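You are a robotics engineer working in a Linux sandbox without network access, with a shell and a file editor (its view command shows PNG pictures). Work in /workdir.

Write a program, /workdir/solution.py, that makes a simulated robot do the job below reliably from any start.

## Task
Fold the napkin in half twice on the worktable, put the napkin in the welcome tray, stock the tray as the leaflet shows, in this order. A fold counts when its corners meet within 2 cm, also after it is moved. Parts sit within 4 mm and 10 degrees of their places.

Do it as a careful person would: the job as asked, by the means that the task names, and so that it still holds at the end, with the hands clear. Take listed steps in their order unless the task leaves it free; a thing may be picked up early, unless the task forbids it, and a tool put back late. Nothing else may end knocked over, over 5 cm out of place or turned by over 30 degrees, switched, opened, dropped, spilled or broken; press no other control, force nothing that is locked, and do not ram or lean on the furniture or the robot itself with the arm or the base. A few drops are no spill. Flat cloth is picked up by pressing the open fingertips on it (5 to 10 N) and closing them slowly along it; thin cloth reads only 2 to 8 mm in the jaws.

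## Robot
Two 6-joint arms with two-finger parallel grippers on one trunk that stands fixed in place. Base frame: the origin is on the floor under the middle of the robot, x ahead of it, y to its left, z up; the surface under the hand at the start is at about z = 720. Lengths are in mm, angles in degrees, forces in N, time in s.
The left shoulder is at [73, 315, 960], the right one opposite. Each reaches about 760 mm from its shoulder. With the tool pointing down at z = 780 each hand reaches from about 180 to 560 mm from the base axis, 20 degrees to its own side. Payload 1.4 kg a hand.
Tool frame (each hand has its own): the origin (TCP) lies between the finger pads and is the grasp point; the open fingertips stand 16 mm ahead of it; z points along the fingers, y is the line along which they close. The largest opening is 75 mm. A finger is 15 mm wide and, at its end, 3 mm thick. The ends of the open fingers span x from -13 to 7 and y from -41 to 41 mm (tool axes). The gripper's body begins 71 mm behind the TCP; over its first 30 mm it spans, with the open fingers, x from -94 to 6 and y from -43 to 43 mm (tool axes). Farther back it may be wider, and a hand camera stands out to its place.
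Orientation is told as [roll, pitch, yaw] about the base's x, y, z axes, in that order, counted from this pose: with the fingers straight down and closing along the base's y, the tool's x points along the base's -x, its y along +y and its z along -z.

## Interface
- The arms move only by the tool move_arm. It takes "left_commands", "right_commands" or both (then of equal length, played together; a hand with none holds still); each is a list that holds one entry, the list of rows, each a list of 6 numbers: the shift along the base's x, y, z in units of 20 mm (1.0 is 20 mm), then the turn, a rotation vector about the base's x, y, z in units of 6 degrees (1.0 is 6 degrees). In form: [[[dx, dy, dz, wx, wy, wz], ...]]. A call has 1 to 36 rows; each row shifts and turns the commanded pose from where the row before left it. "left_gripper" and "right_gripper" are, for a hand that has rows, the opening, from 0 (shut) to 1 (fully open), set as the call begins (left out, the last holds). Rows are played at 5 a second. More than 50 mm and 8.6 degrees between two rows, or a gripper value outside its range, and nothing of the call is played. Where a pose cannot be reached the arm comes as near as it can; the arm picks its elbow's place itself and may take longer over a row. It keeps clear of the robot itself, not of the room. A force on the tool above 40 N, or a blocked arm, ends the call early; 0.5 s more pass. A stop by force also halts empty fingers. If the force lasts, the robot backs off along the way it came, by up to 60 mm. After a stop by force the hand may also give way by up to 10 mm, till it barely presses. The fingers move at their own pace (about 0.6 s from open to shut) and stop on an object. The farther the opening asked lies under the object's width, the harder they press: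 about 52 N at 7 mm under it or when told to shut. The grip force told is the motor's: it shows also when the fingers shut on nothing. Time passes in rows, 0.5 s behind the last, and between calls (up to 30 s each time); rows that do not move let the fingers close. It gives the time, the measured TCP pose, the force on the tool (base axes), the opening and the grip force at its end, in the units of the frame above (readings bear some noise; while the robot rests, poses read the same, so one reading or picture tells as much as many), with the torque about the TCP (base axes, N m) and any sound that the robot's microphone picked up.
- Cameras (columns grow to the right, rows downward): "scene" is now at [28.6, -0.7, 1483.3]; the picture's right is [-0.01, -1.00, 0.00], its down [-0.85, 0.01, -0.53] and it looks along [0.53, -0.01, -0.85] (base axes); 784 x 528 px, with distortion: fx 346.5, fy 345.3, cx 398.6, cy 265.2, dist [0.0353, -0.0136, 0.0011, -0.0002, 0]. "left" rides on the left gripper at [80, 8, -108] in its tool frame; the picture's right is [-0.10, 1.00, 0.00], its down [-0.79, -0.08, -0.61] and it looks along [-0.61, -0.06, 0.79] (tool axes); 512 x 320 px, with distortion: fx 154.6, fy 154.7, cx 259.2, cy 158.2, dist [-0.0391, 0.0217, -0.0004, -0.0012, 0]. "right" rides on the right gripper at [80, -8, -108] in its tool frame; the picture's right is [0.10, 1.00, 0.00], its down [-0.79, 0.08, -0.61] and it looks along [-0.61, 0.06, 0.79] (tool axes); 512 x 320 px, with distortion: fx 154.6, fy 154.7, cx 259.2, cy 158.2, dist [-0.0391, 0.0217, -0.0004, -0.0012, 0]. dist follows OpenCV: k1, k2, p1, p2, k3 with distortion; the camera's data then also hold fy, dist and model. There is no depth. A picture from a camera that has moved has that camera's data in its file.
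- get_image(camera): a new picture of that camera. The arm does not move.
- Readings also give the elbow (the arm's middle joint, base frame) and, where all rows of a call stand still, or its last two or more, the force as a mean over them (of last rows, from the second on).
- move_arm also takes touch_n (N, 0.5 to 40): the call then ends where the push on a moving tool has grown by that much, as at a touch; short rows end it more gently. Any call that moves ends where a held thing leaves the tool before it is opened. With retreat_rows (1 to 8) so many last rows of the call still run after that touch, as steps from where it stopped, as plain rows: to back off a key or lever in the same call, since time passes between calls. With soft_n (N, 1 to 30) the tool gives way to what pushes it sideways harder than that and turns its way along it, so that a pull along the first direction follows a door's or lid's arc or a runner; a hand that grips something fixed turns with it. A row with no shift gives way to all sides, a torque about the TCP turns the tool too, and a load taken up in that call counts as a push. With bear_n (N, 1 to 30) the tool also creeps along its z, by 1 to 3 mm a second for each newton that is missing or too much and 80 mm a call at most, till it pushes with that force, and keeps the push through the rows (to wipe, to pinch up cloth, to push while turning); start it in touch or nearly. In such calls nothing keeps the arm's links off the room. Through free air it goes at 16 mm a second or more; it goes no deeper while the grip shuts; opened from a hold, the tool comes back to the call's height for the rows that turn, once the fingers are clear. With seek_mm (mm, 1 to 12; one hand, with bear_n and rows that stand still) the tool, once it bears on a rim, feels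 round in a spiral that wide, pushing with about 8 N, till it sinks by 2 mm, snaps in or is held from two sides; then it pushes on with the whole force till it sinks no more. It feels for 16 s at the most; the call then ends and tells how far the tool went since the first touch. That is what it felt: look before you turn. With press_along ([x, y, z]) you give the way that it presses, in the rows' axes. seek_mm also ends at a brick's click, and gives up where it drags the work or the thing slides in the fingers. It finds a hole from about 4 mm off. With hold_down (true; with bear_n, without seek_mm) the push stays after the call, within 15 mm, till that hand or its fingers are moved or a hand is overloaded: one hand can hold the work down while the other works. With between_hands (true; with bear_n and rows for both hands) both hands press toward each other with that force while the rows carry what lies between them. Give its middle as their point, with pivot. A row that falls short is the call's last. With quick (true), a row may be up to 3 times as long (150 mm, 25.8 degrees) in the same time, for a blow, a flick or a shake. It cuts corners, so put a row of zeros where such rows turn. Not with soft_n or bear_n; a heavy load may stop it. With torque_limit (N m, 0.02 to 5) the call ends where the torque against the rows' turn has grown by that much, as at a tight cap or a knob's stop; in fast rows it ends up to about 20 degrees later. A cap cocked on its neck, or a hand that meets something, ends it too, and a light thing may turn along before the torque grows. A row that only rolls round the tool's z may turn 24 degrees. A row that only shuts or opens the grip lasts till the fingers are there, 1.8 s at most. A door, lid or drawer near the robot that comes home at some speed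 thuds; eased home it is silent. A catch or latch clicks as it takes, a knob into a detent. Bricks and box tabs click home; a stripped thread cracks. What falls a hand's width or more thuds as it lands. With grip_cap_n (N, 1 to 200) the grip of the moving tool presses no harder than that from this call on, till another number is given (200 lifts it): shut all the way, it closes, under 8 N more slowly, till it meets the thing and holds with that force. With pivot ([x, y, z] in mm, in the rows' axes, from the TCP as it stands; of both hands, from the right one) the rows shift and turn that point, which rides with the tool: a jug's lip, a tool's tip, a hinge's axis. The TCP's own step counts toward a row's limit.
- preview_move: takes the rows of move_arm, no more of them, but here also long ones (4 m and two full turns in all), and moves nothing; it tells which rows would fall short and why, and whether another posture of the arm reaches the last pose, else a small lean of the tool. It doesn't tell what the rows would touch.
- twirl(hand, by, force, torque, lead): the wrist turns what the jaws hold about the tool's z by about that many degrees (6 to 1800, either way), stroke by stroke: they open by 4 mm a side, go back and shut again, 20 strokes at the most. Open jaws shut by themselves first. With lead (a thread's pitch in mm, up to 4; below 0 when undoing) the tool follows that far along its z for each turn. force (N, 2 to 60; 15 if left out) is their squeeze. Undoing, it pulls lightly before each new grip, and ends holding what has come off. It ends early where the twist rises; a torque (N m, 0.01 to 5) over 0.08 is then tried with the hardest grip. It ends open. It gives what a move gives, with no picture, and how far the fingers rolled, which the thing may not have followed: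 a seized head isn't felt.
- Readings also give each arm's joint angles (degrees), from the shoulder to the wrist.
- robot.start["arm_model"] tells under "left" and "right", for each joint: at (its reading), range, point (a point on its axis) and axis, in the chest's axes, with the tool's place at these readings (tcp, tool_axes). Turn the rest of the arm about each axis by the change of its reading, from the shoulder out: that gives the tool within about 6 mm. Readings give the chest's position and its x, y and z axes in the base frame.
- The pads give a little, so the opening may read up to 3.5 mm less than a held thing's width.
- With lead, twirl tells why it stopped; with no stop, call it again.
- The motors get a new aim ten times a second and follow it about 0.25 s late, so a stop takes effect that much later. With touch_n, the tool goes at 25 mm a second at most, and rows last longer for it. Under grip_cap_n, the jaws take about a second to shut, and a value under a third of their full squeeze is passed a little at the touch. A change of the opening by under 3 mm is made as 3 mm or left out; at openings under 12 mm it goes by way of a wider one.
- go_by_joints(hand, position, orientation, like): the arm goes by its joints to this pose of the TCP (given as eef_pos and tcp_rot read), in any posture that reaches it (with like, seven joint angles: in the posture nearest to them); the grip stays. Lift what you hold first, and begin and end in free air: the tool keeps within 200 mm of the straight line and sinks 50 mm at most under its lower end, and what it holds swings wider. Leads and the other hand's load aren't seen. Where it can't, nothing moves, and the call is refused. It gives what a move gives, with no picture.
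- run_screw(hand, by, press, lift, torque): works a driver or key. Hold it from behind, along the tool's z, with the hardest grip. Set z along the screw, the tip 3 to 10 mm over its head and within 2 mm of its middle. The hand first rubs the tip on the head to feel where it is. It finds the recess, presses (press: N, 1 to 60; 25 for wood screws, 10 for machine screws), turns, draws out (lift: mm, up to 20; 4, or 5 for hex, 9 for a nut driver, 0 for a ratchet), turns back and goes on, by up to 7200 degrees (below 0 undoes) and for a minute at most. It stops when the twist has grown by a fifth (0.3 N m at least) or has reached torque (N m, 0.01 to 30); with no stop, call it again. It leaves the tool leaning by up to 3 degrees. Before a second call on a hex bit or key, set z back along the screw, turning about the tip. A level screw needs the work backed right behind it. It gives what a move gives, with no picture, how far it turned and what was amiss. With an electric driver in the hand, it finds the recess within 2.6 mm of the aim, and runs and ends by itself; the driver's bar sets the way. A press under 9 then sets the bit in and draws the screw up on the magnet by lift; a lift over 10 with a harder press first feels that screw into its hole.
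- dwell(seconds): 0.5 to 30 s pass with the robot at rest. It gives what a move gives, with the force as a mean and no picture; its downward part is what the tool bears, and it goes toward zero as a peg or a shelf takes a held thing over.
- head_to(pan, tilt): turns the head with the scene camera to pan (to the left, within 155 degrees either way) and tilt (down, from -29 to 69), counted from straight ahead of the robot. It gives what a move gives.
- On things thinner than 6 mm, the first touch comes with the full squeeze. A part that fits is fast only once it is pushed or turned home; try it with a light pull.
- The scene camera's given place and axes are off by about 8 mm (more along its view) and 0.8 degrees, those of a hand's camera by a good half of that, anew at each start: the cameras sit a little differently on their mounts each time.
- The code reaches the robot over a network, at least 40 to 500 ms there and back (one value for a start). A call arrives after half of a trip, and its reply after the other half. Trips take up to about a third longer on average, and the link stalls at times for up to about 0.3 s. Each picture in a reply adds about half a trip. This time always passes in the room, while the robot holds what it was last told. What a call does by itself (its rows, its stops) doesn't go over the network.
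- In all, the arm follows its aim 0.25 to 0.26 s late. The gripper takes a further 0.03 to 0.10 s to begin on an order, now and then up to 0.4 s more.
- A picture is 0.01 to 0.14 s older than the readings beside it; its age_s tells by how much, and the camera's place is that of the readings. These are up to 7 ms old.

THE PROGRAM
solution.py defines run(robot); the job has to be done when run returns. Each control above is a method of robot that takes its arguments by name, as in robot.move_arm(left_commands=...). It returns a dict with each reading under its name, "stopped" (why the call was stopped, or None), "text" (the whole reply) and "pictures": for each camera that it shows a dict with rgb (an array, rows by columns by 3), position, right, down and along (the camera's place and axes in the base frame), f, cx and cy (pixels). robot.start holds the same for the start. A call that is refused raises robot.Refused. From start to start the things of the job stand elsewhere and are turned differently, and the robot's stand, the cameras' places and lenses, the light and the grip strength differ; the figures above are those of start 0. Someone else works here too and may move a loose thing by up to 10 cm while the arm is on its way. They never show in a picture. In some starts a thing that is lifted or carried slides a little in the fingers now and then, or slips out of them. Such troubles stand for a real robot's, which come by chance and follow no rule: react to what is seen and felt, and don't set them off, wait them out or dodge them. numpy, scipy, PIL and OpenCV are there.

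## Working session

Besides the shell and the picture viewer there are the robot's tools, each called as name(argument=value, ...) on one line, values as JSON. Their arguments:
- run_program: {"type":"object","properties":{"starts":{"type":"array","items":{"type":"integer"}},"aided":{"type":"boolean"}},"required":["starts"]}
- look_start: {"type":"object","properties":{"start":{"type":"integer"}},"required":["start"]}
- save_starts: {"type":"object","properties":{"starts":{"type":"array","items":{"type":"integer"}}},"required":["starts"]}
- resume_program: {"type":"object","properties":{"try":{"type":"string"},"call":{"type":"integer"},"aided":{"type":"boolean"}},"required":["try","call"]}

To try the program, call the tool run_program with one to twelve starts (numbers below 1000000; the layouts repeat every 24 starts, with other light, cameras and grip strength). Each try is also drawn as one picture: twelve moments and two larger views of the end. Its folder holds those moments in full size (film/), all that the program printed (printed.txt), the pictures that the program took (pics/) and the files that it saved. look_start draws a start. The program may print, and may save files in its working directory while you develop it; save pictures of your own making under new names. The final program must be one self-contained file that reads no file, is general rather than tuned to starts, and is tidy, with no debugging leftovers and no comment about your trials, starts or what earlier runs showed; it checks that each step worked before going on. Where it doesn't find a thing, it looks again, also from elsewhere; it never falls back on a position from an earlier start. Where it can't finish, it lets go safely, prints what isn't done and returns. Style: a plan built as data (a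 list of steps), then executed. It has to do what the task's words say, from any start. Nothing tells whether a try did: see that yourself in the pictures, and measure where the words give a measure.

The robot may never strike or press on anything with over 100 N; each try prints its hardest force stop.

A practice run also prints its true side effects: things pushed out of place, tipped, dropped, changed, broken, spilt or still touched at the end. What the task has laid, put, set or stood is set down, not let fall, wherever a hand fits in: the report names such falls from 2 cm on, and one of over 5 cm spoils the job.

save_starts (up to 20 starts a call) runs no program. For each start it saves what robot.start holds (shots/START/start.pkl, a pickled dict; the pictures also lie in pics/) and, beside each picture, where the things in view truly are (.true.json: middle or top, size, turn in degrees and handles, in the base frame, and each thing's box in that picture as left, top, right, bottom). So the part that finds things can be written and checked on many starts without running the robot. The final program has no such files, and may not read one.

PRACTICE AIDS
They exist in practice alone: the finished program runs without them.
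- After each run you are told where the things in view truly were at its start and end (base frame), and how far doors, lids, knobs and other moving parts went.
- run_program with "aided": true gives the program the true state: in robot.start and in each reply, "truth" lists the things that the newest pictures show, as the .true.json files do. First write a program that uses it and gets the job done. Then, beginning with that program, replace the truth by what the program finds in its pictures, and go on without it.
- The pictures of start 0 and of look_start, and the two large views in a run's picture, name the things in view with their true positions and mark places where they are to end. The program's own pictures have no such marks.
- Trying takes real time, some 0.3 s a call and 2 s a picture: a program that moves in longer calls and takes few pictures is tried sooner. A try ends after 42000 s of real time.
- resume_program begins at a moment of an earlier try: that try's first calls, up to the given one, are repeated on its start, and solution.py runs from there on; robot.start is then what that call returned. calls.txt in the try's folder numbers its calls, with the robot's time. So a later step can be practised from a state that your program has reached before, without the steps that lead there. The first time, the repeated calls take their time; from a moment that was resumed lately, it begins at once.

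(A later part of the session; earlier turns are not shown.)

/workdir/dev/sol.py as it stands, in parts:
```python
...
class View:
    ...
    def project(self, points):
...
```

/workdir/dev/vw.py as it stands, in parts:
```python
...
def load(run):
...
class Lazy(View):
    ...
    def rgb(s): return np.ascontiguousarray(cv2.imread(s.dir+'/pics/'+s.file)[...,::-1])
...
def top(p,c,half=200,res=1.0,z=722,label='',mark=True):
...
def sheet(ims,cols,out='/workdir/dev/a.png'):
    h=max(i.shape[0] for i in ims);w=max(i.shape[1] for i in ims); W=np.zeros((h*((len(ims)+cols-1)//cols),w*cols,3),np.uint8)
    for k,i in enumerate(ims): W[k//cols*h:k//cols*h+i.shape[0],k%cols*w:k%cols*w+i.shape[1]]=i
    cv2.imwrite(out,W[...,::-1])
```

run_program(starts=[1080,1082,1085,1087,1089,1092,1096,1100,1102,1084,1086,1098], aided=true)

```text
start 1080: the program ran to its end; ended at 474 s after 197 calls; force stops 0; side effects: none; picture: runs/125_start1080/film.png
truly, at the start (base frame, mm): napkin middle [457.0, 40.0, 742.0], its own corners [[462.0, 38.0, 720.0], [503.0, -40.0, 725.0], [401.0, 6.0, 721.0], [464.0, 132.0, 721.0]], 20% lying open; worktable top [660.0, -5.0, 720.0], turned -90.0 degrees; welcome tray top [536.0, -276.0, 726.0], turned 166.0 degrees; welcome tray middle [521.0, -337.0, 734.0], turned 166.0 degrees; schnapps flask middle [333.0, 363.0, 790.0], turned -149.0 degrees; cranberry jam jar middle [661.0, 262.0, 740.0], turned -86.0 degrees; apricot jam jar middle [267.0, 301.0, 740.0], turned 87.0 degrees; little honey jar middle [602.0, 360.0, 753.0], turned -122.0 degrees; pewter cup middle [539.0, 404.0, 751.0], turned 52.0 degrees; pewter cup middle [424.0, 365.0, 751.0], turned -92.0 degrees; souvenir cow bell middle [422.0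, 285.0, 757.0], turned -92.0 degrees; wooden heart middle [410.0, 481.0, 730.0], turned 179.0 degrees; pantry board middle [463.0, 324.0, 724.0], turned -92.0 degrees
truly, at the end (base frame, mm): napkin middle [536.0, -268.0, 729.0], its own corners [[505.0, -186.0, 727.0], [485.0, -174.0, 729.0], [469.0, -184.0, 733.0], [495.0, -189.0, 729.0]], 29% lying open; worktable top [660.0, -5.0, 720.0], turned -90.0 degrees; welcome tray top [536.0, -276.0, 726.0], turned 166.0 degrees; welcome tray middle [521.0, -337.0, 734.0], turned 166.0 degrees; schnapps flask middle [333.0, 363.0, 790.0], turned -149.0 degrees; cranberry jam jar middle [661.0, 262.0, 740.0], turned -86.0 degrees; apricot jam jar middle [267.0, 301.0, 740.0], turned 87.0 degrees; little honey jar middle [602.0, 360.0, 753.0], turned -122.0 degrees; pewter cup middle [539.0, 404.0, 751.0], turned 52.0 degrees; pewter cup middle [424.0, 365.0, 751.0], turned -92.0 degrees; souvenir cow bell middle [422.0, 285.0, 757.0], turned -92.0 degrees; wooden heart middle [410.0, 481.0, 730.0], turned 179.0 degrees

start 1082: the program ran to its end; ended at 507 s after 223 calls; force stops 0; side effects: none; picture: runs/125_start1082/film.png
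truly, at the start (base frame, mm): napkin middle [507.0, 90.0, 742.0], its own corners [[512.0, 88.0, 720.0], [553.0, 10.0, 725.0], [451.0, 56.0, 721.0], [514.0, 182.0, 721.0]], 20% lying open; worktable top [710.0, 45.0, 720.0], turned -90.0 degrees; welcome tray top [589.0, -256.0, 726.0], turned 158.0 degrees; welcome tray middle [565.0, -314.0, 734.0], turned 158.0 degrees; schnapps flask middle [622.0, 447.0, 790.0], turned -78.0 degrees; cranberry jam jar middle [638.0, 369.0, 753.0], turned -78.0 degrees; apricot jam jar middle [387.0, 305.0, 753.0], turned -1.0 degrees; little honey jar middle [565.0, 354.0, 753.0], turned -78.0 degrees; pewter cup middle [501.0, 464.0, 751.0], turned 85.0 degrees; pewter cup middle [429.0, 436.0, 751.0], turned -13.0 degrees; souvenir cow bell middle [446.0, 292.0, 757.0], turned 97.0 degrees; wooden heart middle [394.0, 359.0, 759.0], turned -172.0 degrees
truly, at the end (base frame, mm): napkin middle [456.0, -34.0, 726.0], its own corners [[354.0, -47.0, 730.0], [367.0, -58.0, 721.0], [370.0, -73.0, 721.0], [369.0, -95.0, 726.0]], 27% lying open; worktable top [710.0, 45.0, 720.0], turned -90.0 degrees; welcome tray top [589.0, -256.0, 726.0], turned 158.0 degrees; welcome tray middle [565.0, -314.0, 734.0], turned 158.0 degrees; schnapps flask middle [622.0, 447.0, 790.0], turned -78.0 degrees; cranberry jam jar middle [638.0, 369.0, 753.0], turned -78.0 degrees; apricot jam jar middle [387.0, 305.0, 753.0], turned -1.0 degrees; little honey jar middle [565.0, 354.0, 753.0], turned -78.0 degrees; pewter cup middle [501.0, 464.0, 751.0], turned 85.0 degrees; pewter cup middle [429.0, 436.0, 751.0], turned -13.0 degrees; souvenir cow bell middle [446.0, 292.0, 757.0], turned 97.0 degrees; wooden heart middle [394.0, 359.0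, 759.0], turned -172.0 degrees

start 1085: the program ran to its end; ended at 528 s after 229 calls; force stops 0; side effects: none; picture: runs/125_start1085/film.png
truly, at the start (base frame, mm): napkin middle [457.0, 40.0, 742.0], its own corners [[462.0, 38.0, 720.0], [503.0, -40.0, 725.0], [401.0, 6.0, 721.0], [464.0, 132.0, 721.0]], 20% lying open; worktable top [660.0, -5.0, 720.0], turned -90.0 degrees; welcome tray top [485.0, -279.0, 726.0], turned 180.0 degrees; welcome tray middle [485.0, -342.0, 734.0], turned 180.0 degrees; schnapps flask middle [541.0, 495.0, 740.0], turned 1.0 degrees; cranberry jam jar middle [592.0, 264.0, 753.0], turned -176.0 degrees; apricot jam jar middle [258.0, 251.0, 739.0], turned 107.0 degrees; little honey jar middle [644.0, 383.0, 740.0], turned -89.0 degrees; pewter cup middle [487.0, 371.0, 751.0], turned -88.0 degrees; pewter cup middle [398.0, 463.0, 736.0], turned -8.0 degrees; souvenir cow bell middle [415.0, 288.0, 757.0], turned -88.0 degrees; wooden heart middle [311.0, 468.0, 730.0], turned 8.0 degrees; pantry board middle [454.0, 329.0, 724.0], turned -88.0 degrees
truly, at the end (base frame, mm): napkin middle [462.0, -306.0, 731.0], its own corners [[379.0, -251.0, 739.0], [379.0, -260.0, 745.0], [379.0, -279.0, 748.0], [379.0, -254.0, 729.0]], 25% lying open; worktable top [660.0, -5.0, 720.0], turned -90.0 degrees; welcome tray top [485.0, -279.0, 726.0], turned 180.0 degrees; welcome tray middle [485.0, -342.0, 734.0], turned 180.0 degrees; schnapps flask middle [541.0, 495.0, 740.0], turned 1.0 degrees; cranberry jam jar middle [592.0, 264.0, 753.0], turned -176.0 degrees; apricot jam jar middle [258.0, 251.0, 739.0], turned 107.0 degrees; little honey jar middle [644.0, 383.0, 740.0], turned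 -89.0 degrees; pewter cup middle [487.0, 371.0, 751.0], turned -88.0 degrees; pewter cup middle [398.0, 463.0, 736.0], turned -8.0 degrees; souvenir cow bell middle [415.0, 288.0, 757.0], turned -88.0 degrees; wooden heart middle [311.0, 468.0, 730.0], turned 8.0 degrees

start 1087: the program ran to its end; ended at 578 s after 217 calls; force stops 0; side effects: none; picture: runs/125_start1087/film.png
truly, at the start (base frame, mm): napkin middle [507.0, -110.0, 742.0], its own corners [[512.0, -112.0, 720.0], [553.0, -190.0, 725.0], [451.0, -144.0, 721.0], [514.0, -18.0, 721.0]], 20% lying open; worktable top [710.0, -155.0, 720.0], turned -90.0 degrees; welcome tray top [506.0, -583.0, 726.0], turned -81.0 degrees; welcome tray middle [568.0, -573.0, 734.0], turned -81.0 degrees; schnapps flask middle [639.0, 242.0, 790.0], turned -35.0 degrees; cranberry jam jar middle [654.0, 165.0, 753.0], turned 92.0 degrees; apricot jam jar middle [378.0, 53.0, 740.0], turned 176.0 degrees; little honey jar middle [547.0, 137.0, 753.0], turned -92.0 degrees; pewter cup middle [408.0, 206.0, 751.0], turned 5.0 degrees; pewter cup middle [549.0, 315.0, 736.0], turned 173.0 degrees; souvenir cow bell middle [472.0, 140.0, 757.0], turned -92.0 degrees; wooden heart middle [413.0, 261.0, 759.0], turned 108.0 degrees; pantry board middle [513.0, 178.0, 724.0], turned -92.0 degrees
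truly, at the end (base frame, mm): napkin middle [445.0, -21.0, 729.0], its own corners [[330.0, -3.0, 721.0], [360.0, -29.0, 721.0], [389.0, -104.0, 721.0], [349.0, -14.0, 728.0]], 23% lying open; worktable top [710.0, -155.0, 720.0], turned -90.0 degrees; welcome tray top [445.0, -474.0, 726.0], turned -82.0 degrees; welcome tray middle [508.0, -465.0, 734.0], turned -82.0 degrees; schnapps flask middle [639.0, 242.0, 790.0], turned -35.0 degrees; cranberry jam jar middle [654.0, 165.0, 753.0], turned 92.0 degrees; apricot jam jar middle [446.0, 352.0, 744.0], turned -29.0 degrees; little honey jar middle [547.0, 137.0, 753.0], turned -92.0 degrees; pewter cup middle [408.0, 206.0, 751.0], turned 5.0 degrees; pewter cup middle [549.0, 315.0, 736.0], turned 173.0 degrees; souvenir cow bell middle [472.0, 140.0, 757.0], turned -92.0 degrees; wooden heart middle [413.0, 261.0, 759.0], turned 108.0 degrees

start 1089: the program ran to its end; ended at 447 s after 193 calls; force stops 0; side effects: none; picture: runs/125_start1089/film.png
truly, at the start (base frame, mm): napkin middle [507.0, -110.0, 742.0], its own corners [[512.0, -112.0, 720.0], [553.0, -190.0, 725.0], [451.0, -144.0, 721.0], [514.0, -18.0, 721.0]], 20% lying open; worktable top [710.0, -155.0, 720.0], turned -90.0 degrees; welcome tray top [520.0, -568.0, 726.0], turned -16.0 degrees; welcome tray middle [537.0, -507.0, 734.0], turned -16.0 degrees; schnapps flask middle [644.0, 270.0, 790.0], turned 3.0 degrees; cranberry jam jar middle [699.0, 158.0, 740.0], turned 92.0 degrees; apricot jam jar middle [399.0, 180.0, 753.0], turned -168.0 degrees; little honey jar middle [541.0, 152.0, 753.0], turned -90.0 degrees; pewter cup middle [548.0, 261.0, 751.0], turned -29.0 degrees; pewter cup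 middle [380.0, 58.0, 736.0], turned 178.0 degrees; souvenir cow bell middle [466.0, 153.0, 757.0], turned -90.0 degrees; wooden heart middle [369.0, 243.0, 759.0], turned 150.0 degrees; pantry board middle [507.0, 193.0, 724.0], turned -90.0 degrees
truly, at the end (base frame, mm): napkin middle [456.0, -16.0, 726.0], its own corners [[344.0, 3.0, 722.0], [368.0, -42.0, 721.0], [377.0, -55.0, 721.0], [356.0, -49.0, 721.0]], 29% lying open; worktable top [710.0, -155.0, 720.0], turned -90.0 degrees; welcome tray top [489.0, -562.0, 726.0], turned -18.0 degrees; welcome tray middle [508.0, -502.0, 734.0], turned -18.0 degrees; schnapps flask middle [644.0, 270.0, 790.0], turned 3.0 degrees; cranberry jam jar middle [699.0, 158.0, 740.0], turned 92.0 degrees; apricot jam jar middle [399.0, 180.0, 753.0], turned -168.0 degrees; little honey jar middle [541.0, 152.0, 753.0], turned -90.0 degrees; pewter cup middle [548.0, 261.0, 751.0], turned -29.0 degrees; pewter cup middle [431.0, 371.0, 742.0], turned -94.0 degrees; souvenir cow bell middle [466.0, 153.0, 757.0], turned -90.0 degrees; wooden heart middle [369.0, 243.0, 759.0], turned 150.0 degrees

start 1092: the program ran to its end; ended at 692 s after 293 calls; force stops 0; side effects: none; picture: runs/125_start1092/film.png
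truly, at the start (base frame, mm): napkin middle [507.0, 90.0, 742.0], its own corners [[512.0, 88.0, 720.0], [553.0, 10.0, 725.0], [451.0, 56.0, 721.0], [514.0, 182.0, 721.0]], 20% lying open; worktable top [710.0, 45.0, 720.0], turned -90.0 degrees; welcome tray top [476.0, -158.0, 726.0], turned -173.0 degrees; welcome tray middle [484.0, -220.0, 734.0], turned -173.0 degrees; schnapps flask middle [739.0, 458.0, 740.0], turned -86.0 degrees; cranberry jam jar middle [662.0, 263.0, 740.0], turned 9.0 degrees; apricot jam jar middle [397.0, 311.0, 753.0], turned 63.0 degrees; little honey jar middle [552.0, 342.0, 753.0], turned -86.0 degrees; pewter cup middle [659.0, 370.0, 751.0], turned 114.0 degrees; pewter cup middle [460.0, 437.0, 751.0], turned -21.0 degrees; souvenir cow bell middle [478.0, 337.0, 757.0], turned -86.0 degrees; wooden heart middle [587.0, 460.0, 759.0], turned -92.0 degrees; pantry board middle [515.0, 380.0, 724.0], turned -86.0 degrees
truly, at the end (base frame, mm): napkin middle [473.0, 114.0, 723.0], its own corners [[328.0, 258.0, 740.0], [608.0, 257.0, 721.0], [612.0, -31.0, 733.0], [332.0, -16.0, 723.0]], 88% lying open; worktable top [710.0, 45.0, 720.0], turned -90.0 degrees; welcome tray top [477.0, -189.0, 726.0], turned -172.0 degrees; welcome tray middle [485.0, -251.0, 734.0], turned -172.0 degrees; schnapps flask middle [739.0, 458.0, 740.0], turned -86.0 degrees; cranberry jam jar middle [419.0, 550.0, 740.0], turned 0.0 degrees; apricot jam jar middle [397.0, 311.0, 753.0], turned 63.0 degrees; little honey jar middle [552.0, 342.0, 753.0], turned -86.0 degrees; pewter cup middle [659.0, 370.0, 751.0], turned 114.0 degrees; pewter cup middle [460.0, 437.0, 751.0], turned -21.0 degrees; souvenir cow bell middle [478.0, 337.0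, 757.0], turned -86.0 degrees; wooden heart middle [587.0, 460.0, 759.0], turned -92.0 degrees; pantry board middle [515.0, 380.0, 724.0], turned -86.0 degrees

start 1096: the program ran to its end; ended at 472 s after 208 calls; force stops 0; side effects: none; picture: runs/125_start1096/film.png
truly, at the start (base frame, mm): napkin middle [407.0, 40.0, 742.0], its own corners [[412.0, 38.0, 720.0], [453.0, -40.0, 725.0], [351.0, 6.0, 721.0], [414.0, 132.0, 721.0]], 20% lying open; worktable top [610.0, -5.0, 720.0], turned -90.0 degrees; welcome tray top [545.0, -390.0, 726.0], turned 104.0 degrees; welcome tray middle [483.0, -405.0, 734.0], turned 104.0 degrees; schnapps flask middle [539.0, 496.0, 740.0], turned 2.0 degrees; cranberry jam jar middle [551.0, 266.0, 753.0], turned 166.0 degrees; apricot jam jar middle [261.0, 265.0, 753.0], turned -21.0 degrees; little honey jar middle [445.0, 290.0, 753.0], turned -90.0 degrees; pewter cup middle [278.0, 411.0, 751.0], turned 143.0 degrees; pewter cup middle [370.0, 370.0, 751.0], turned -90.0 degrees; souvenir cow bell middle [370.0, 290.0, 757.0], turned -90.0 degrees; wooden heart middle [267.0, 329.0, 759.0], turned -140.0 degrees; pantry board middle [410.0, 330.0, 724.0], turned -90.0 degrees; welcome tray leaflet middle [719.0, 55.0, 853.0], turned -87.0 degrees
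truly, at the end (base frame, mm): napkin middle [381.0, 3.0, 731.0], its own corners [[283.0, 50.0, 726.0], [287.0, 16.0, 727.0], [336.0, -19.0, 721.0], [293.0, -50.0, 723.0]], 28% lying open; worktable top [610.0, -5.0, 720.0], turned -90.0 degrees; welcome tray top [545.0, -390.0, 726.0], turned 104.0 degrees; welcome tray middle [483.0, -405.0, 734.0], turned 104.0 degrees; schnapps flask middle [539.0, 496.0, 740.0], turned 2.0 degrees; cranberry jam jar middle [551.0, 266.0, 753.0], turned 166.0 degrees; apricot jam jar middle [261.0, 265.0, 753.0], turned -21.0 degrees; little honey jar middle [445.0, 290.0, 753.0], turned -90.0 degrees; pewter cup middle [278.0, 411.0, 751.0], turned 143.0 degrees; pewter cup middle [370.0, 370.0, 751.0], turned -90.0 degrees; souvenir cow bell middle [370.0, 290.0, 757.0], turned -90.0 degrees; wooden heart middle [267.0, 329.0, 759.0], turned -140.0 degrees

start 1100: the program ran to its end; ended at 458 s after 197 calls; force stops 0; side effects: none; picture: runs/125_start1100/film.png
truly, at the start (base frame, mm): napkin middle [507.0, -110.0, 742.0], its own corners [[512.0, -112.0, 720.0], [553.0, -190.0, 725.0], [451.0, -144.0, 721.0], [514.0, -18.0, 721.0]], 20% lying open; worktable top [710.0, -155.0, 720.0], turned -90.0 degrees; welcome tray top [565.0, -354.0, 726.0], turned 177.0 degrees; welcome tray middle [562.0, -417.0, 734.0], turned 177.0 degrees; schnapps flask middle [637.0, 217.0, 790.0], turned -96.0 degrees; cranberry jam jar middle [645.0, 45.0, 740.0], turned 170.0 degrees; apricot jam jar middle [401.0, 195.0, 753.0], turned -173.0 degrees; little honey jar middle [554.0, 145.0, 753.0], turned -96.0 degrees; pewter cup middle [561.0, 312.0, 736.0], turned -4.0 degrees; pewter cup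 middle [487.0, 232.0, 751.0], turned -96.0 degrees; souvenir cow bell middle [479.0, 153.0, 757.0], turned -96.0 degrees; wooden heart middle [435.0, 268.0, 759.0], turned -135.0 degrees; pantry board middle [523.0, 189.0, 724.0], turned -96.0 degrees
truly, at the end (base frame, mm): napkin middle [446.0, -19.0, 727.0], its own corners [[348.0, -44.0, 721.0], [354.0, 0.0, 721.0], [355.0, -24.0, 721.0], [353.0, -66.0, 722.0]], 27% lying open; worktable top [710.0, -155.0, 720.0], turned -90.0 degrees; welcome tray top [455.0, -412.0, 726.0], turned 177.0 degrees; welcome tray middle [452.0, -475.0, 734.0], turned 177.0 degrees; schnapps flask middle [637.0, 217.0, 790.0], turned -96.0 degrees; cranberry jam jar middle [432.0, 369.0, 740.0], turned 1.0 degrees; apricot jam jar middle [401.0, 195.0, 753.0], turned -173.0 degrees; little honey jar middle [554.0, 145.0, 753.0], turned -96.0 degrees; pewter cup middle [561.0, 312.0, 736.0], turned -4.0 degrees; pewter cup middle [487.0, 232.0, 751.0], turned -96.0 degrees; souvenir cow bell middle [479.0, 153.0, 757.0], turned -96.0 degrees; wooden heart middle [435.0, 268.0, 759.0], turned -135.0 degrees

start 1102: the program ran to its end; ended at 433 s after 202 calls; force stops 0; side effects: none; picture: runs/125_start1102/film.png
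truly, at the start (base frame, mm): napkin middle [507.0, -10.0, 742.0], its own corners [[512.0, -12.0, 720.0], [553.0, -90.0, 725.0], [451.0, -44.0, 721.0], [514.0, 82.0, 721.0]], 20% lying open; worktable top [710.0, -55.0, 720.0], turned -90.0 degrees; welcome tray top [488.0, -397.0, 726.0], turned -100.0 degrees; welcome tray middle [550.0, -408.0, 734.0], turned -100.0 degrees; schnapps flask middle [611.0, 434.0, 740.0], turned 1.0 degrees; cranberry jam jar middle [620.0, 240.0, 753.0], turned -90.0 degrees; apricot jam jar middle [388.0, 218.0, 753.0], turned -89.0 degrees; little honey jar middle [313.0, 330.0, 739.0], turned -91.0 degrees; pewter cup middle [545.0, 320.0, 751.0], turned -90.0 degrees; pewter cup middle [473.0, 347.0, 751.0], turned 90.0 degrees; souvenir cow bell middle [470.0, 240.0, 757.0], turned -90.0 degrees; wooden heart middle [412.0, 352.0, 759.0], turned 38.0 degrees; pantry board middle [510.0, 280.0, 724.0], turned -90.0 degrees
truly, at the end (base frame, mm): napkin middle [434.0, 0.0, 724.0], its own corners [[352.0, 118.0, 721.0], [358.0, -114.0, 721.0], [354.0, -114.0, 726.0], [354.0, 112.0, 722.0]], 45% lying open; worktable top [710.0, -55.0, 720.0], turned -90.0 degrees; welcome tray middle [524.0, -402.0, 734.0], turned -100.0 degrees; schnapps flask middle [611.0, 434.0, 740.0], turned 1.0 degrees; cranberry jam jar middle [620.0, 240.0, 753.0], turned -90.0 degrees; apricot jam jar middle [388.0, 218.0, 753.0], turned -89.0 degrees; little honey jar middle [313.0, 330.0, 739.0], turned -91.0 degrees; pewter cup middle [545.0, 320.0, 751.0], turned -90.0 degrees; pewter cup middle [473.0, 347.0, 751.0], turned 90.0 degrees; souvenir cow bell middle [470.0, 240.0, 757.0], turned -90.0 degrees; wooden heart middle [412.0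, 352.0, 759.0], turned 38.0 degrees; pantry board middle [510.0, 280.0, 724.0], turned -90.0 degrees; welcome tray leaflet middle [866.0, 12.0, 853.0], turned -100.0 degrees
EXC ine 2564, in off_border
    phase = stripe_phase(self.glance(arm), arm.own_pixels(), at_height(tips, min(tips[2], TABLE_Z + 2)), across)
  File "/workdir/dev/sol.py", line 1570, in stripe_phase
    raise Trouble('the napkin is not where it was seen')
sol.Trouble: the napkin is not where it was seen

start 1084: the program ran to its end; ended at 469 s after 209 calls; force stops 0; side effects: none; picture: runs/125_start1084/film.png
truly, at the start (base frame, mm): napkin middle [507.0, -60.0, 742.0], its own corners [[512.0, -62.0, 720.0], [553.0, -140.0, 725.0], [451.0, -94.0, 721.0], [514.0, 32.0, 721.0]], 20% lying open; worktable top [710.0, -105.0, 720.0], turned -90.0 degrees; welcome tray top [546.0, -400.0, 726.0], turned 156.0 degrees; welcome tray middle [520.0, -457.0, 734.0], turned 156.0 degrees; schnapps flask middle [651.0, 252.0, 790.0], turned -50.0 degrees; cranberry jam jar middle [388.0, 215.0, 753.0], turned 89.0 degrees; apricot jam jar middle [316.0, 316.0, 740.0], turned -93.0 degrees; little honey jar middle [545.0, 190.0, 753.0], turned -90.0 degrees; pewter cup middle [560.0, 358.0, 736.0], turned -4.0 degrees; pewter cup middle [647.0, 361.0, 736.0], turned 178.0 degrees; souvenir cow bell middle [470.0, 190.0, 757.0], turned -90.0 degrees; wooden heart middle [434.0, 311.0, 759.0], turned -64.0 degrees; pantry board middle [510.0, 230.0, 724.0], turned -90.0 degrees
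truly, at the end (base frame, mm): napkin middle [442.0, -35.0, 724.0], its own corners [[378.0, 94.0, 721.0], [356.0, -147.0, 721.0], [350.0, -135.0, 727.0], [367.0, 81.0, 722.0]], 45% lying open; worktable top [710.0, -105.0, 720.0], turned -90.0 degrees; welcome tray top [529.0, -381.0, 726.0], turned 157.0 degrees; welcome tray middle [504.0, -439.0, 734.0], turned 157.0 degrees; schnapps flask middle [651.0, 252.0, 790.0], turned -50.0 degrees; cranberry jam jar middle [388.0, 215.0, 753.0], turned 89.0 degrees; apricot jam jar middle [316.0, 316.0, 740.0], turned -93.0 degrees; little honey jar middle [545.0, 190.0, 753.0], turned -90.0 degrees; pewter cup middle [560.0, 358.0, 736.0], turned -4.0 degrees; pewter cup middle [647.0, 361.0, 736.0], turned 178.0 degrees; souvenir cow bell middle [470.0, 190.0, 757.0], turned -90.0 degrees; wooden heart middle [434.0, 311.0, 759.0], turned -64.0 degrees; pantry board middle [510.0, 230.0, 724.0], turned -90.0 degrees; welcome tray leaflet middle [870.0, -46.0, 853.0], turned -108.0 degrees
EXC ine 2564, in off_border
    phase = stripe_phase(self.glance(arm), arm.own_pixels(), at_height(tips, min(tips[2], TABLE_Z + 2)), across)
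  File "/workdir/dev/sol.py", line 1570, in stripe_phase
    raise Trouble('the napkin is not where it was seen')
sol.Trouble: the napkin is not where it was seen

start 1086: the program ran to its end; ended at 791 s after 317 calls; force stops 0; side effects: none; picture: runs/125_start1086/film.png
truly, at the start (base frame, mm): napkin middle [507.0, 40.0, 742.0], its own corners [[512.0, 38.0, 720.0], [553.0, -40.0, 725.0], [451.0, 6.0, 721.0], [514.0, 132.0, 721.0]], 20% lying open; worktable top [710.0, -5.0, 720.0], turned -90.0 degrees; welcome tray top [526.0, -356.0, 726.0], turned 30.0 degrees; welcome tray middle [494.0, -302.0, 734.0], turned 30.0 degrees; schnapps flask middle [604.0, 418.0, 790.0], turned 39.0 degrees; cranberry jam jar middle [688.0, 304.0, 740.0], turned 89.0 degrees; apricot jam jar middle [392.0, 195.0, 740.0], turned 7.0 degrees; little honey jar middle [530.0, 292.0, 753.0], turned -86.0 degrees; pewter cup middle [525.0, 372.0, 751.0], turned -86.0 degrees; pewter cup middle [357.0, 353.0, 751.0], turned 159.0 degrees; souvenir cow bell middle [441.0, 409.0, 757.0], turned -107.0 degrees; wooden heart middle [313.0, 444.0, 729.0], turned 37.0 degrees; pantry board middle [493.0, 330.0, 724.0], turned -86.0 degrees
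truly, at the end (base frame, mm): napkin middle [535.0, -367.0, 736.0], its own corners [[560.0, -266.0, 730.0], [555.0, -265.0, 731.0], [559.0, -299.0, 732.0], [557.0, -283.0, 739.0]], 23% lying open; worktable top [710.0, -5.0, 720.0], turned -90.0 degrees; welcome tray top [541.0, -379.0, 726.0], turned 31.0 degrees; welcome tray middle [509.0, -325.0, 734.0], turned 31.0 degrees; schnapps flask middle [603.0, 418.0, 790.0], turned 39.0 degrees; cranberry jam jar middle [688.0, 304.0, 740.0], turned 89.0 degrees; apricot jam jar middle [418.0, 508.0, 744.0], turned 91.0 degrees; little honey jar middle [530.0, 292.0, 753.0], turned -87.0 degrees; pewter cup middle [525.0, 372.0, 751.0], turned -87.0 degrees; pewter cup middle [357.0, 354.0, 751.0], turned 159.0 degrees; souvenir cow bell middle [441.0, 409.0, 757.0], turned -107.0 degrees; wooden heart middle [313.0, 444.0, 729.0], turned 37.0 degrees

start 1098: the program ran to its end; ended at 633 s after 237 calls; force stops 0; side effects: none; picture: runs/125_start1098/film.png
truly, at the start (base frame, mm): napkin middle [457.0, 40.0, 742.0], its own corners [[462.0, 38.0, 720.0], [503.0, -40.0, 725.0], [401.0, 6.0, 721.0], [464.0, 132.0, 721.0]], 20% lying open; worktable top [660.0, -5.0, 720.0], turned -90.0 degrees; welcome tray top [477.0, -402.0, 726.0], turned 14.0 degrees; welcome tray middle [462.0, -341.0, 734.0], turned 14.0 degrees; schnapps flask middle [398.0, 492.0, 740.0], turned 4.0 degrees; cranberry jam jar middle [559.0, 401.0, 753.0], turned 155.0 degrees; apricot jam jar middle [326.0, 255.0, 753.0], turned -78.0 degrees; little honey jar middle [495.0, 294.0, 753.0], turned -88.0 degrees; pewter cup middle [492.0, 374.0, 751.0], turned -88.0 degrees; pewter cup middle [601.0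, 328.0, 751.0], turned -132.0 degrees; souvenir cow bell middle [420.0, 291.0, 757.0], turned -88.0 degrees; wooden heart middle [339.0, 343.0, 759.0], turned 8.0 degrees; pantry board middle [458.0, 332.0, 724.0], turned -88.0 degrees
truly, at the end (base frame, mm): napkin middle [387.0, 52.0, 721.0], its own corners [[507.0, -70.0, 723.0], [447.0, 205.0, 721.0], [228.0, 162.0, 704.0], [275.0, -118.0, 724.0]], 86% lying open; worktable top [660.0, -5.0, 720.0], turned -90.0 degrees; welcome tray middle [462.0, -341.0, 734.0], turned 14.0 degrees; schnapps flask middle [398.0, 492.0, 740.0], turned 4.0 degrees; cranberry jam jar middle [559.0, 401.0, 753.0], turned 155.0 degrees; apricot jam jar middle [325.0, 256.0, 753.0], turned -79.0 degrees; little honey jar middle [495.0, 294.0, 753.0], turned -88.0 degrees; pewter cup middle [492.0, 374.0, 751.0], turned -88.0 degrees; souvenir cow bell middle [420.0, 291.0, 757.0], turned -88.0 degrees; wooden heart middle [339.0, 343.0, 759.0], turned 8.0 degrees; pantry board middle [458.0, 332.0, 724.0], turned -88.0 degrees
```

```bash
cd /workdir/dev; for d in ../runs/125_*; do echo "== ${d##*start}"; grep -E "RES|LATE|Error|Trouble:" $d/log.txt | sed -E 's/^\[[^]]*\] +//; s/RES //; s/,//g' | cut -c1-100; done
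```

```text
== 1080
strip True [1 16] [0 3 2 1]
creased [6 17]
firstl 34 t [4 -15 -1 12] r [10 10 -10 -10] dir 3
25/0 41 t [0 -16 -3 18] r [10 11 -10 -11] dir -2
0/25 35 t [4 -17 1 11] r [10 10 -10 -10] dir -2
-25/0 33 t [6 -15 0 9] r [10 11 -10 -11] dir 2
packet False 33 t [6 -15 0 9] r [10 11 -11 -10] dir 2
tray False 37 t [2 -17 3 13] r [10 9 -8 -11] dir 60
== 1082
strip True [7 9] [3 0 1 2]
creased [7 9]
firstr 22 t [7 -14 1 6] r [5 5 -7 -3] dir 16
25/0 47 t [-1 -26 8 20] r [5 3 -7 -1] dir 22
0/25 35 t [16 -19 -5 7] r [5 5 -8 -2] dir 19
-25/0 51 t [27 -24 -9 6] r [3 5 -4 -3] dir 16
packet False 50 t [27 -23 -9 6] r [3 5 -5 -4] dir 16
== 1084
strip True [7 13] [3 0 1 2]
creased [15 18]
    w.fold_again(); w.see_cloth(); log('packet'w.is_packet()offs(STATE['arm']w.grips[0])); STATE['pi
sol.Trouble: the napkin is not where it was seen
== 1085
strip True [7 7] [2 1 0 3]
creased [7 8]
firstr 26 t [15 0 -11 -3] r [1 -4 2 0] dir 1
25/0 17 t [1 -8 0 8] r [2 -2 2 -1] dir -1
less
0/25 17 t [11 -5 -6 0] r [1 -2 2 0] dir -1
-25/0 32 t [21 0 -11 -10] r [1 -1 1 -1] dir 1
packet False 32 t [21 1 -11 -10] r [0 -2 2 0] dir 1
tray False 31 t [16 -1 -9 -6] r [-8 0 4 3] dir -26
== 1086
strip True [8 11] [2 3 0 1]
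creased [8 11]
firstr 45 t [24 -15 -14 4] r [-10 -4 10 4] dir 22
25/0 48 t [-26 7 2 17] r [-15 -3 12 7] dir 19
0/25 44 t [19 -11 -12 4] r [-9 -5 10 4] dir 22
-25/0 24 t [-8 1 -1 8] r [-11 -4 11 4] dir 22
packet True 26 t [-8 1 -1 8] r [-13 -3 11 4] dir 22
tray False 34 t [-5 0 0 5] r [-20 -5 12 13] dir -99
== 1087
strip True [7 8] [3 0 1 2]
creased [6 10]
firstr 90 t [-5 -40 -1 45] r [6 17 -8 -14] dir 0
25/0 90 t [3 -35 -16 47] r [4 21 -9 -16] dir -1
0/25 97 t [-5 -38 -8 51] r [5 20 -9 -17] dir -1
-25/0 116 t [-24 -36 -8 68] r [6 25 -3 -28] dir 3
packet False 117 t [-24 -36 -8 68] r [7 25 -4 -28] dir 3
== 1089
strip True [3 8] [3 0 1 2]
creased [5 8]
firstr 89 t [-3 -50 16 37] r [9 9 -5 -12] dir 11
25/0 100 t [-10 -55 21 44] r [8 5 -3 -11] dir 5
0/25 63 t [3 -34 6 26] r [8 7 -4 -11] dir 6
-25/0 65 t [12 -40 6 21] r [6 10 -5 -12] dir 10
packet False 67 t [12 -41 7 22] r [7 11 -6 -12] dir 10
== 1092
LATE
== 1096
strip True [6 11] [3 0 1 2]
creased [7 13]
firstr 94 t [46 -48 -21 24] r [12 18 7 -37] dir -0
25/0 105 t [44 -56 -24 35] r [13 16 7 -37] dir -3
0/25 86 t [40 -46 -18 24] r [14 13 9 -36] dir -1
-25/0 101 t [49 -52 -17 20] r [8 16 12 -36] dir 1
packet False 101 t [49 -51 -17 19] r [8 15 12 -36] dir 1
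== 1098
LATE
== 1100
strip True [10 14] [3 0 1 2]
creased [12 16]
firstr 76 t [35 26 -40 -22] r [5 7 -7 -5] dir 10
25/0 54 t [22 15 -31 -6] r [4 7 -7 -4] dir 10
0/25 59 t [29 12 -30 -12] r [4 5 -5 -3] dir 8
-25/0 65 t [32 10 -32 -9] r [4 5 -6 -3] dir 9
packet False 66 t [32 10 -33 -9] r [4 6 -7 -4] dir 9
== 1102
strip True [5 8] [3 0 1 2]
creased [6 7]
    w.fold_again(); w.see_cloth(); log('packet'w.is_packet()offs(STATE['arm']w.grips[0])); STATE['pi
sol.Trouble: the napkin is not where it was seen
```

```bash
cd /workdir/dev; cat > t193.py <<'E'
from vw import *
ims=[]
for r in sys.argv[1:]:
    P=load(r+'*')
    for i,p in enumerate(P):
        if p['tag']=='stage' and p['stage']=='hang':
            q=[q for q in P[:i] if q['tag']=='stripes'][-1]; ims.append(cv2.resize(q['view'].rgb[50:230,160:340],(240,240)))
            v=p['view']; uv=v.project(p['poses'][0][0]-[0,0,80]).astype(int)
            im=cv2.resize(v.rgb[max(uv[1]-70,0):uv[1]+80,uv[0]-75:uv[0]+75],(240,240),interpolation=cv2.INTER_CUBIC); cv2.putText(im,r[-4:],(3,14),0,.5,(255,0,0),2); ims.append(im)
            q=P[i+1]; ims.append(top(q,q['poses'][0][0]-[90,0,0],120,1.))
sheet(ims,6)
E
python t193.py 125_start{1080,1082,1085,1086,1087,1089,1096,1100}; for s in 1080 1082 1085 1086 1087 1089 1096 1100; do echo $s; sed -n '/RES creased/,/RES first/p' ../runs/125_start$s/log.txt | grep -E "MISS|lifted" | sed -E 's/^\[[^]]*\] +//; s/MISS |right |left |op 44 //g; s/ z .*//' | tr '\n' ';'; echo; done
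```

```text
1080
hover -9.7 amp 0.17 believed 0.1 along -0.1;press 4.8 amp 0.06 believed 11.3 along -2.4;press -2.8 amp 0.12 believed 6.7 along -4.8;lifted l open 3.2;
1082
hover 10.9 amp 0.11 believed 0.5 along 0.0;press 2.4 amp 0.15 believed -5.9 along -3.2;lifted r open 2.3;
1085
hover -8.1 amp 0.14 believed -1.3 along -2.2;press -0.7 amp 0.11 believed 5.0 along -4.2;lifted r open 2.1;
1086
hover -13.3 amp 0.07 believed -0.5 along -0.1;press -5.4 amp 0.13 believed 14.8 along -3.5;press -2.4 amp 0.15 believed 18.5 along -3.5;lifted r open 3.8;
1087
hover 5.3 amp 0.12 believed 1.0 along 1.1;press -1.2 amp 0.14 believed -0.9 along 2.2;lifted r open 1.8;
1089
hover 11.5 amp 0.10 believed 0.3 along -1.7;press 4.0 amp 0.07 believed -9.3 along -2.6;press 2.8 amp 0.06 believed -15.2 along -1.9;lifted r open 2.9;
1096
hover 7.0 amp 0.11 believed 2.3 along 2.6;press 0.4 amp 0.15 believed -3.7 along 0.7;lifted r open 1.6;
1100
hover 8.0 amp 0.20 believed 1.0 along 2.8;press 3.1 amp 0.16 believed -3.3 along 5.6;press -2.7 amp 0.15 believed -8.4 along 0.2;lifted r open 2.0;
```

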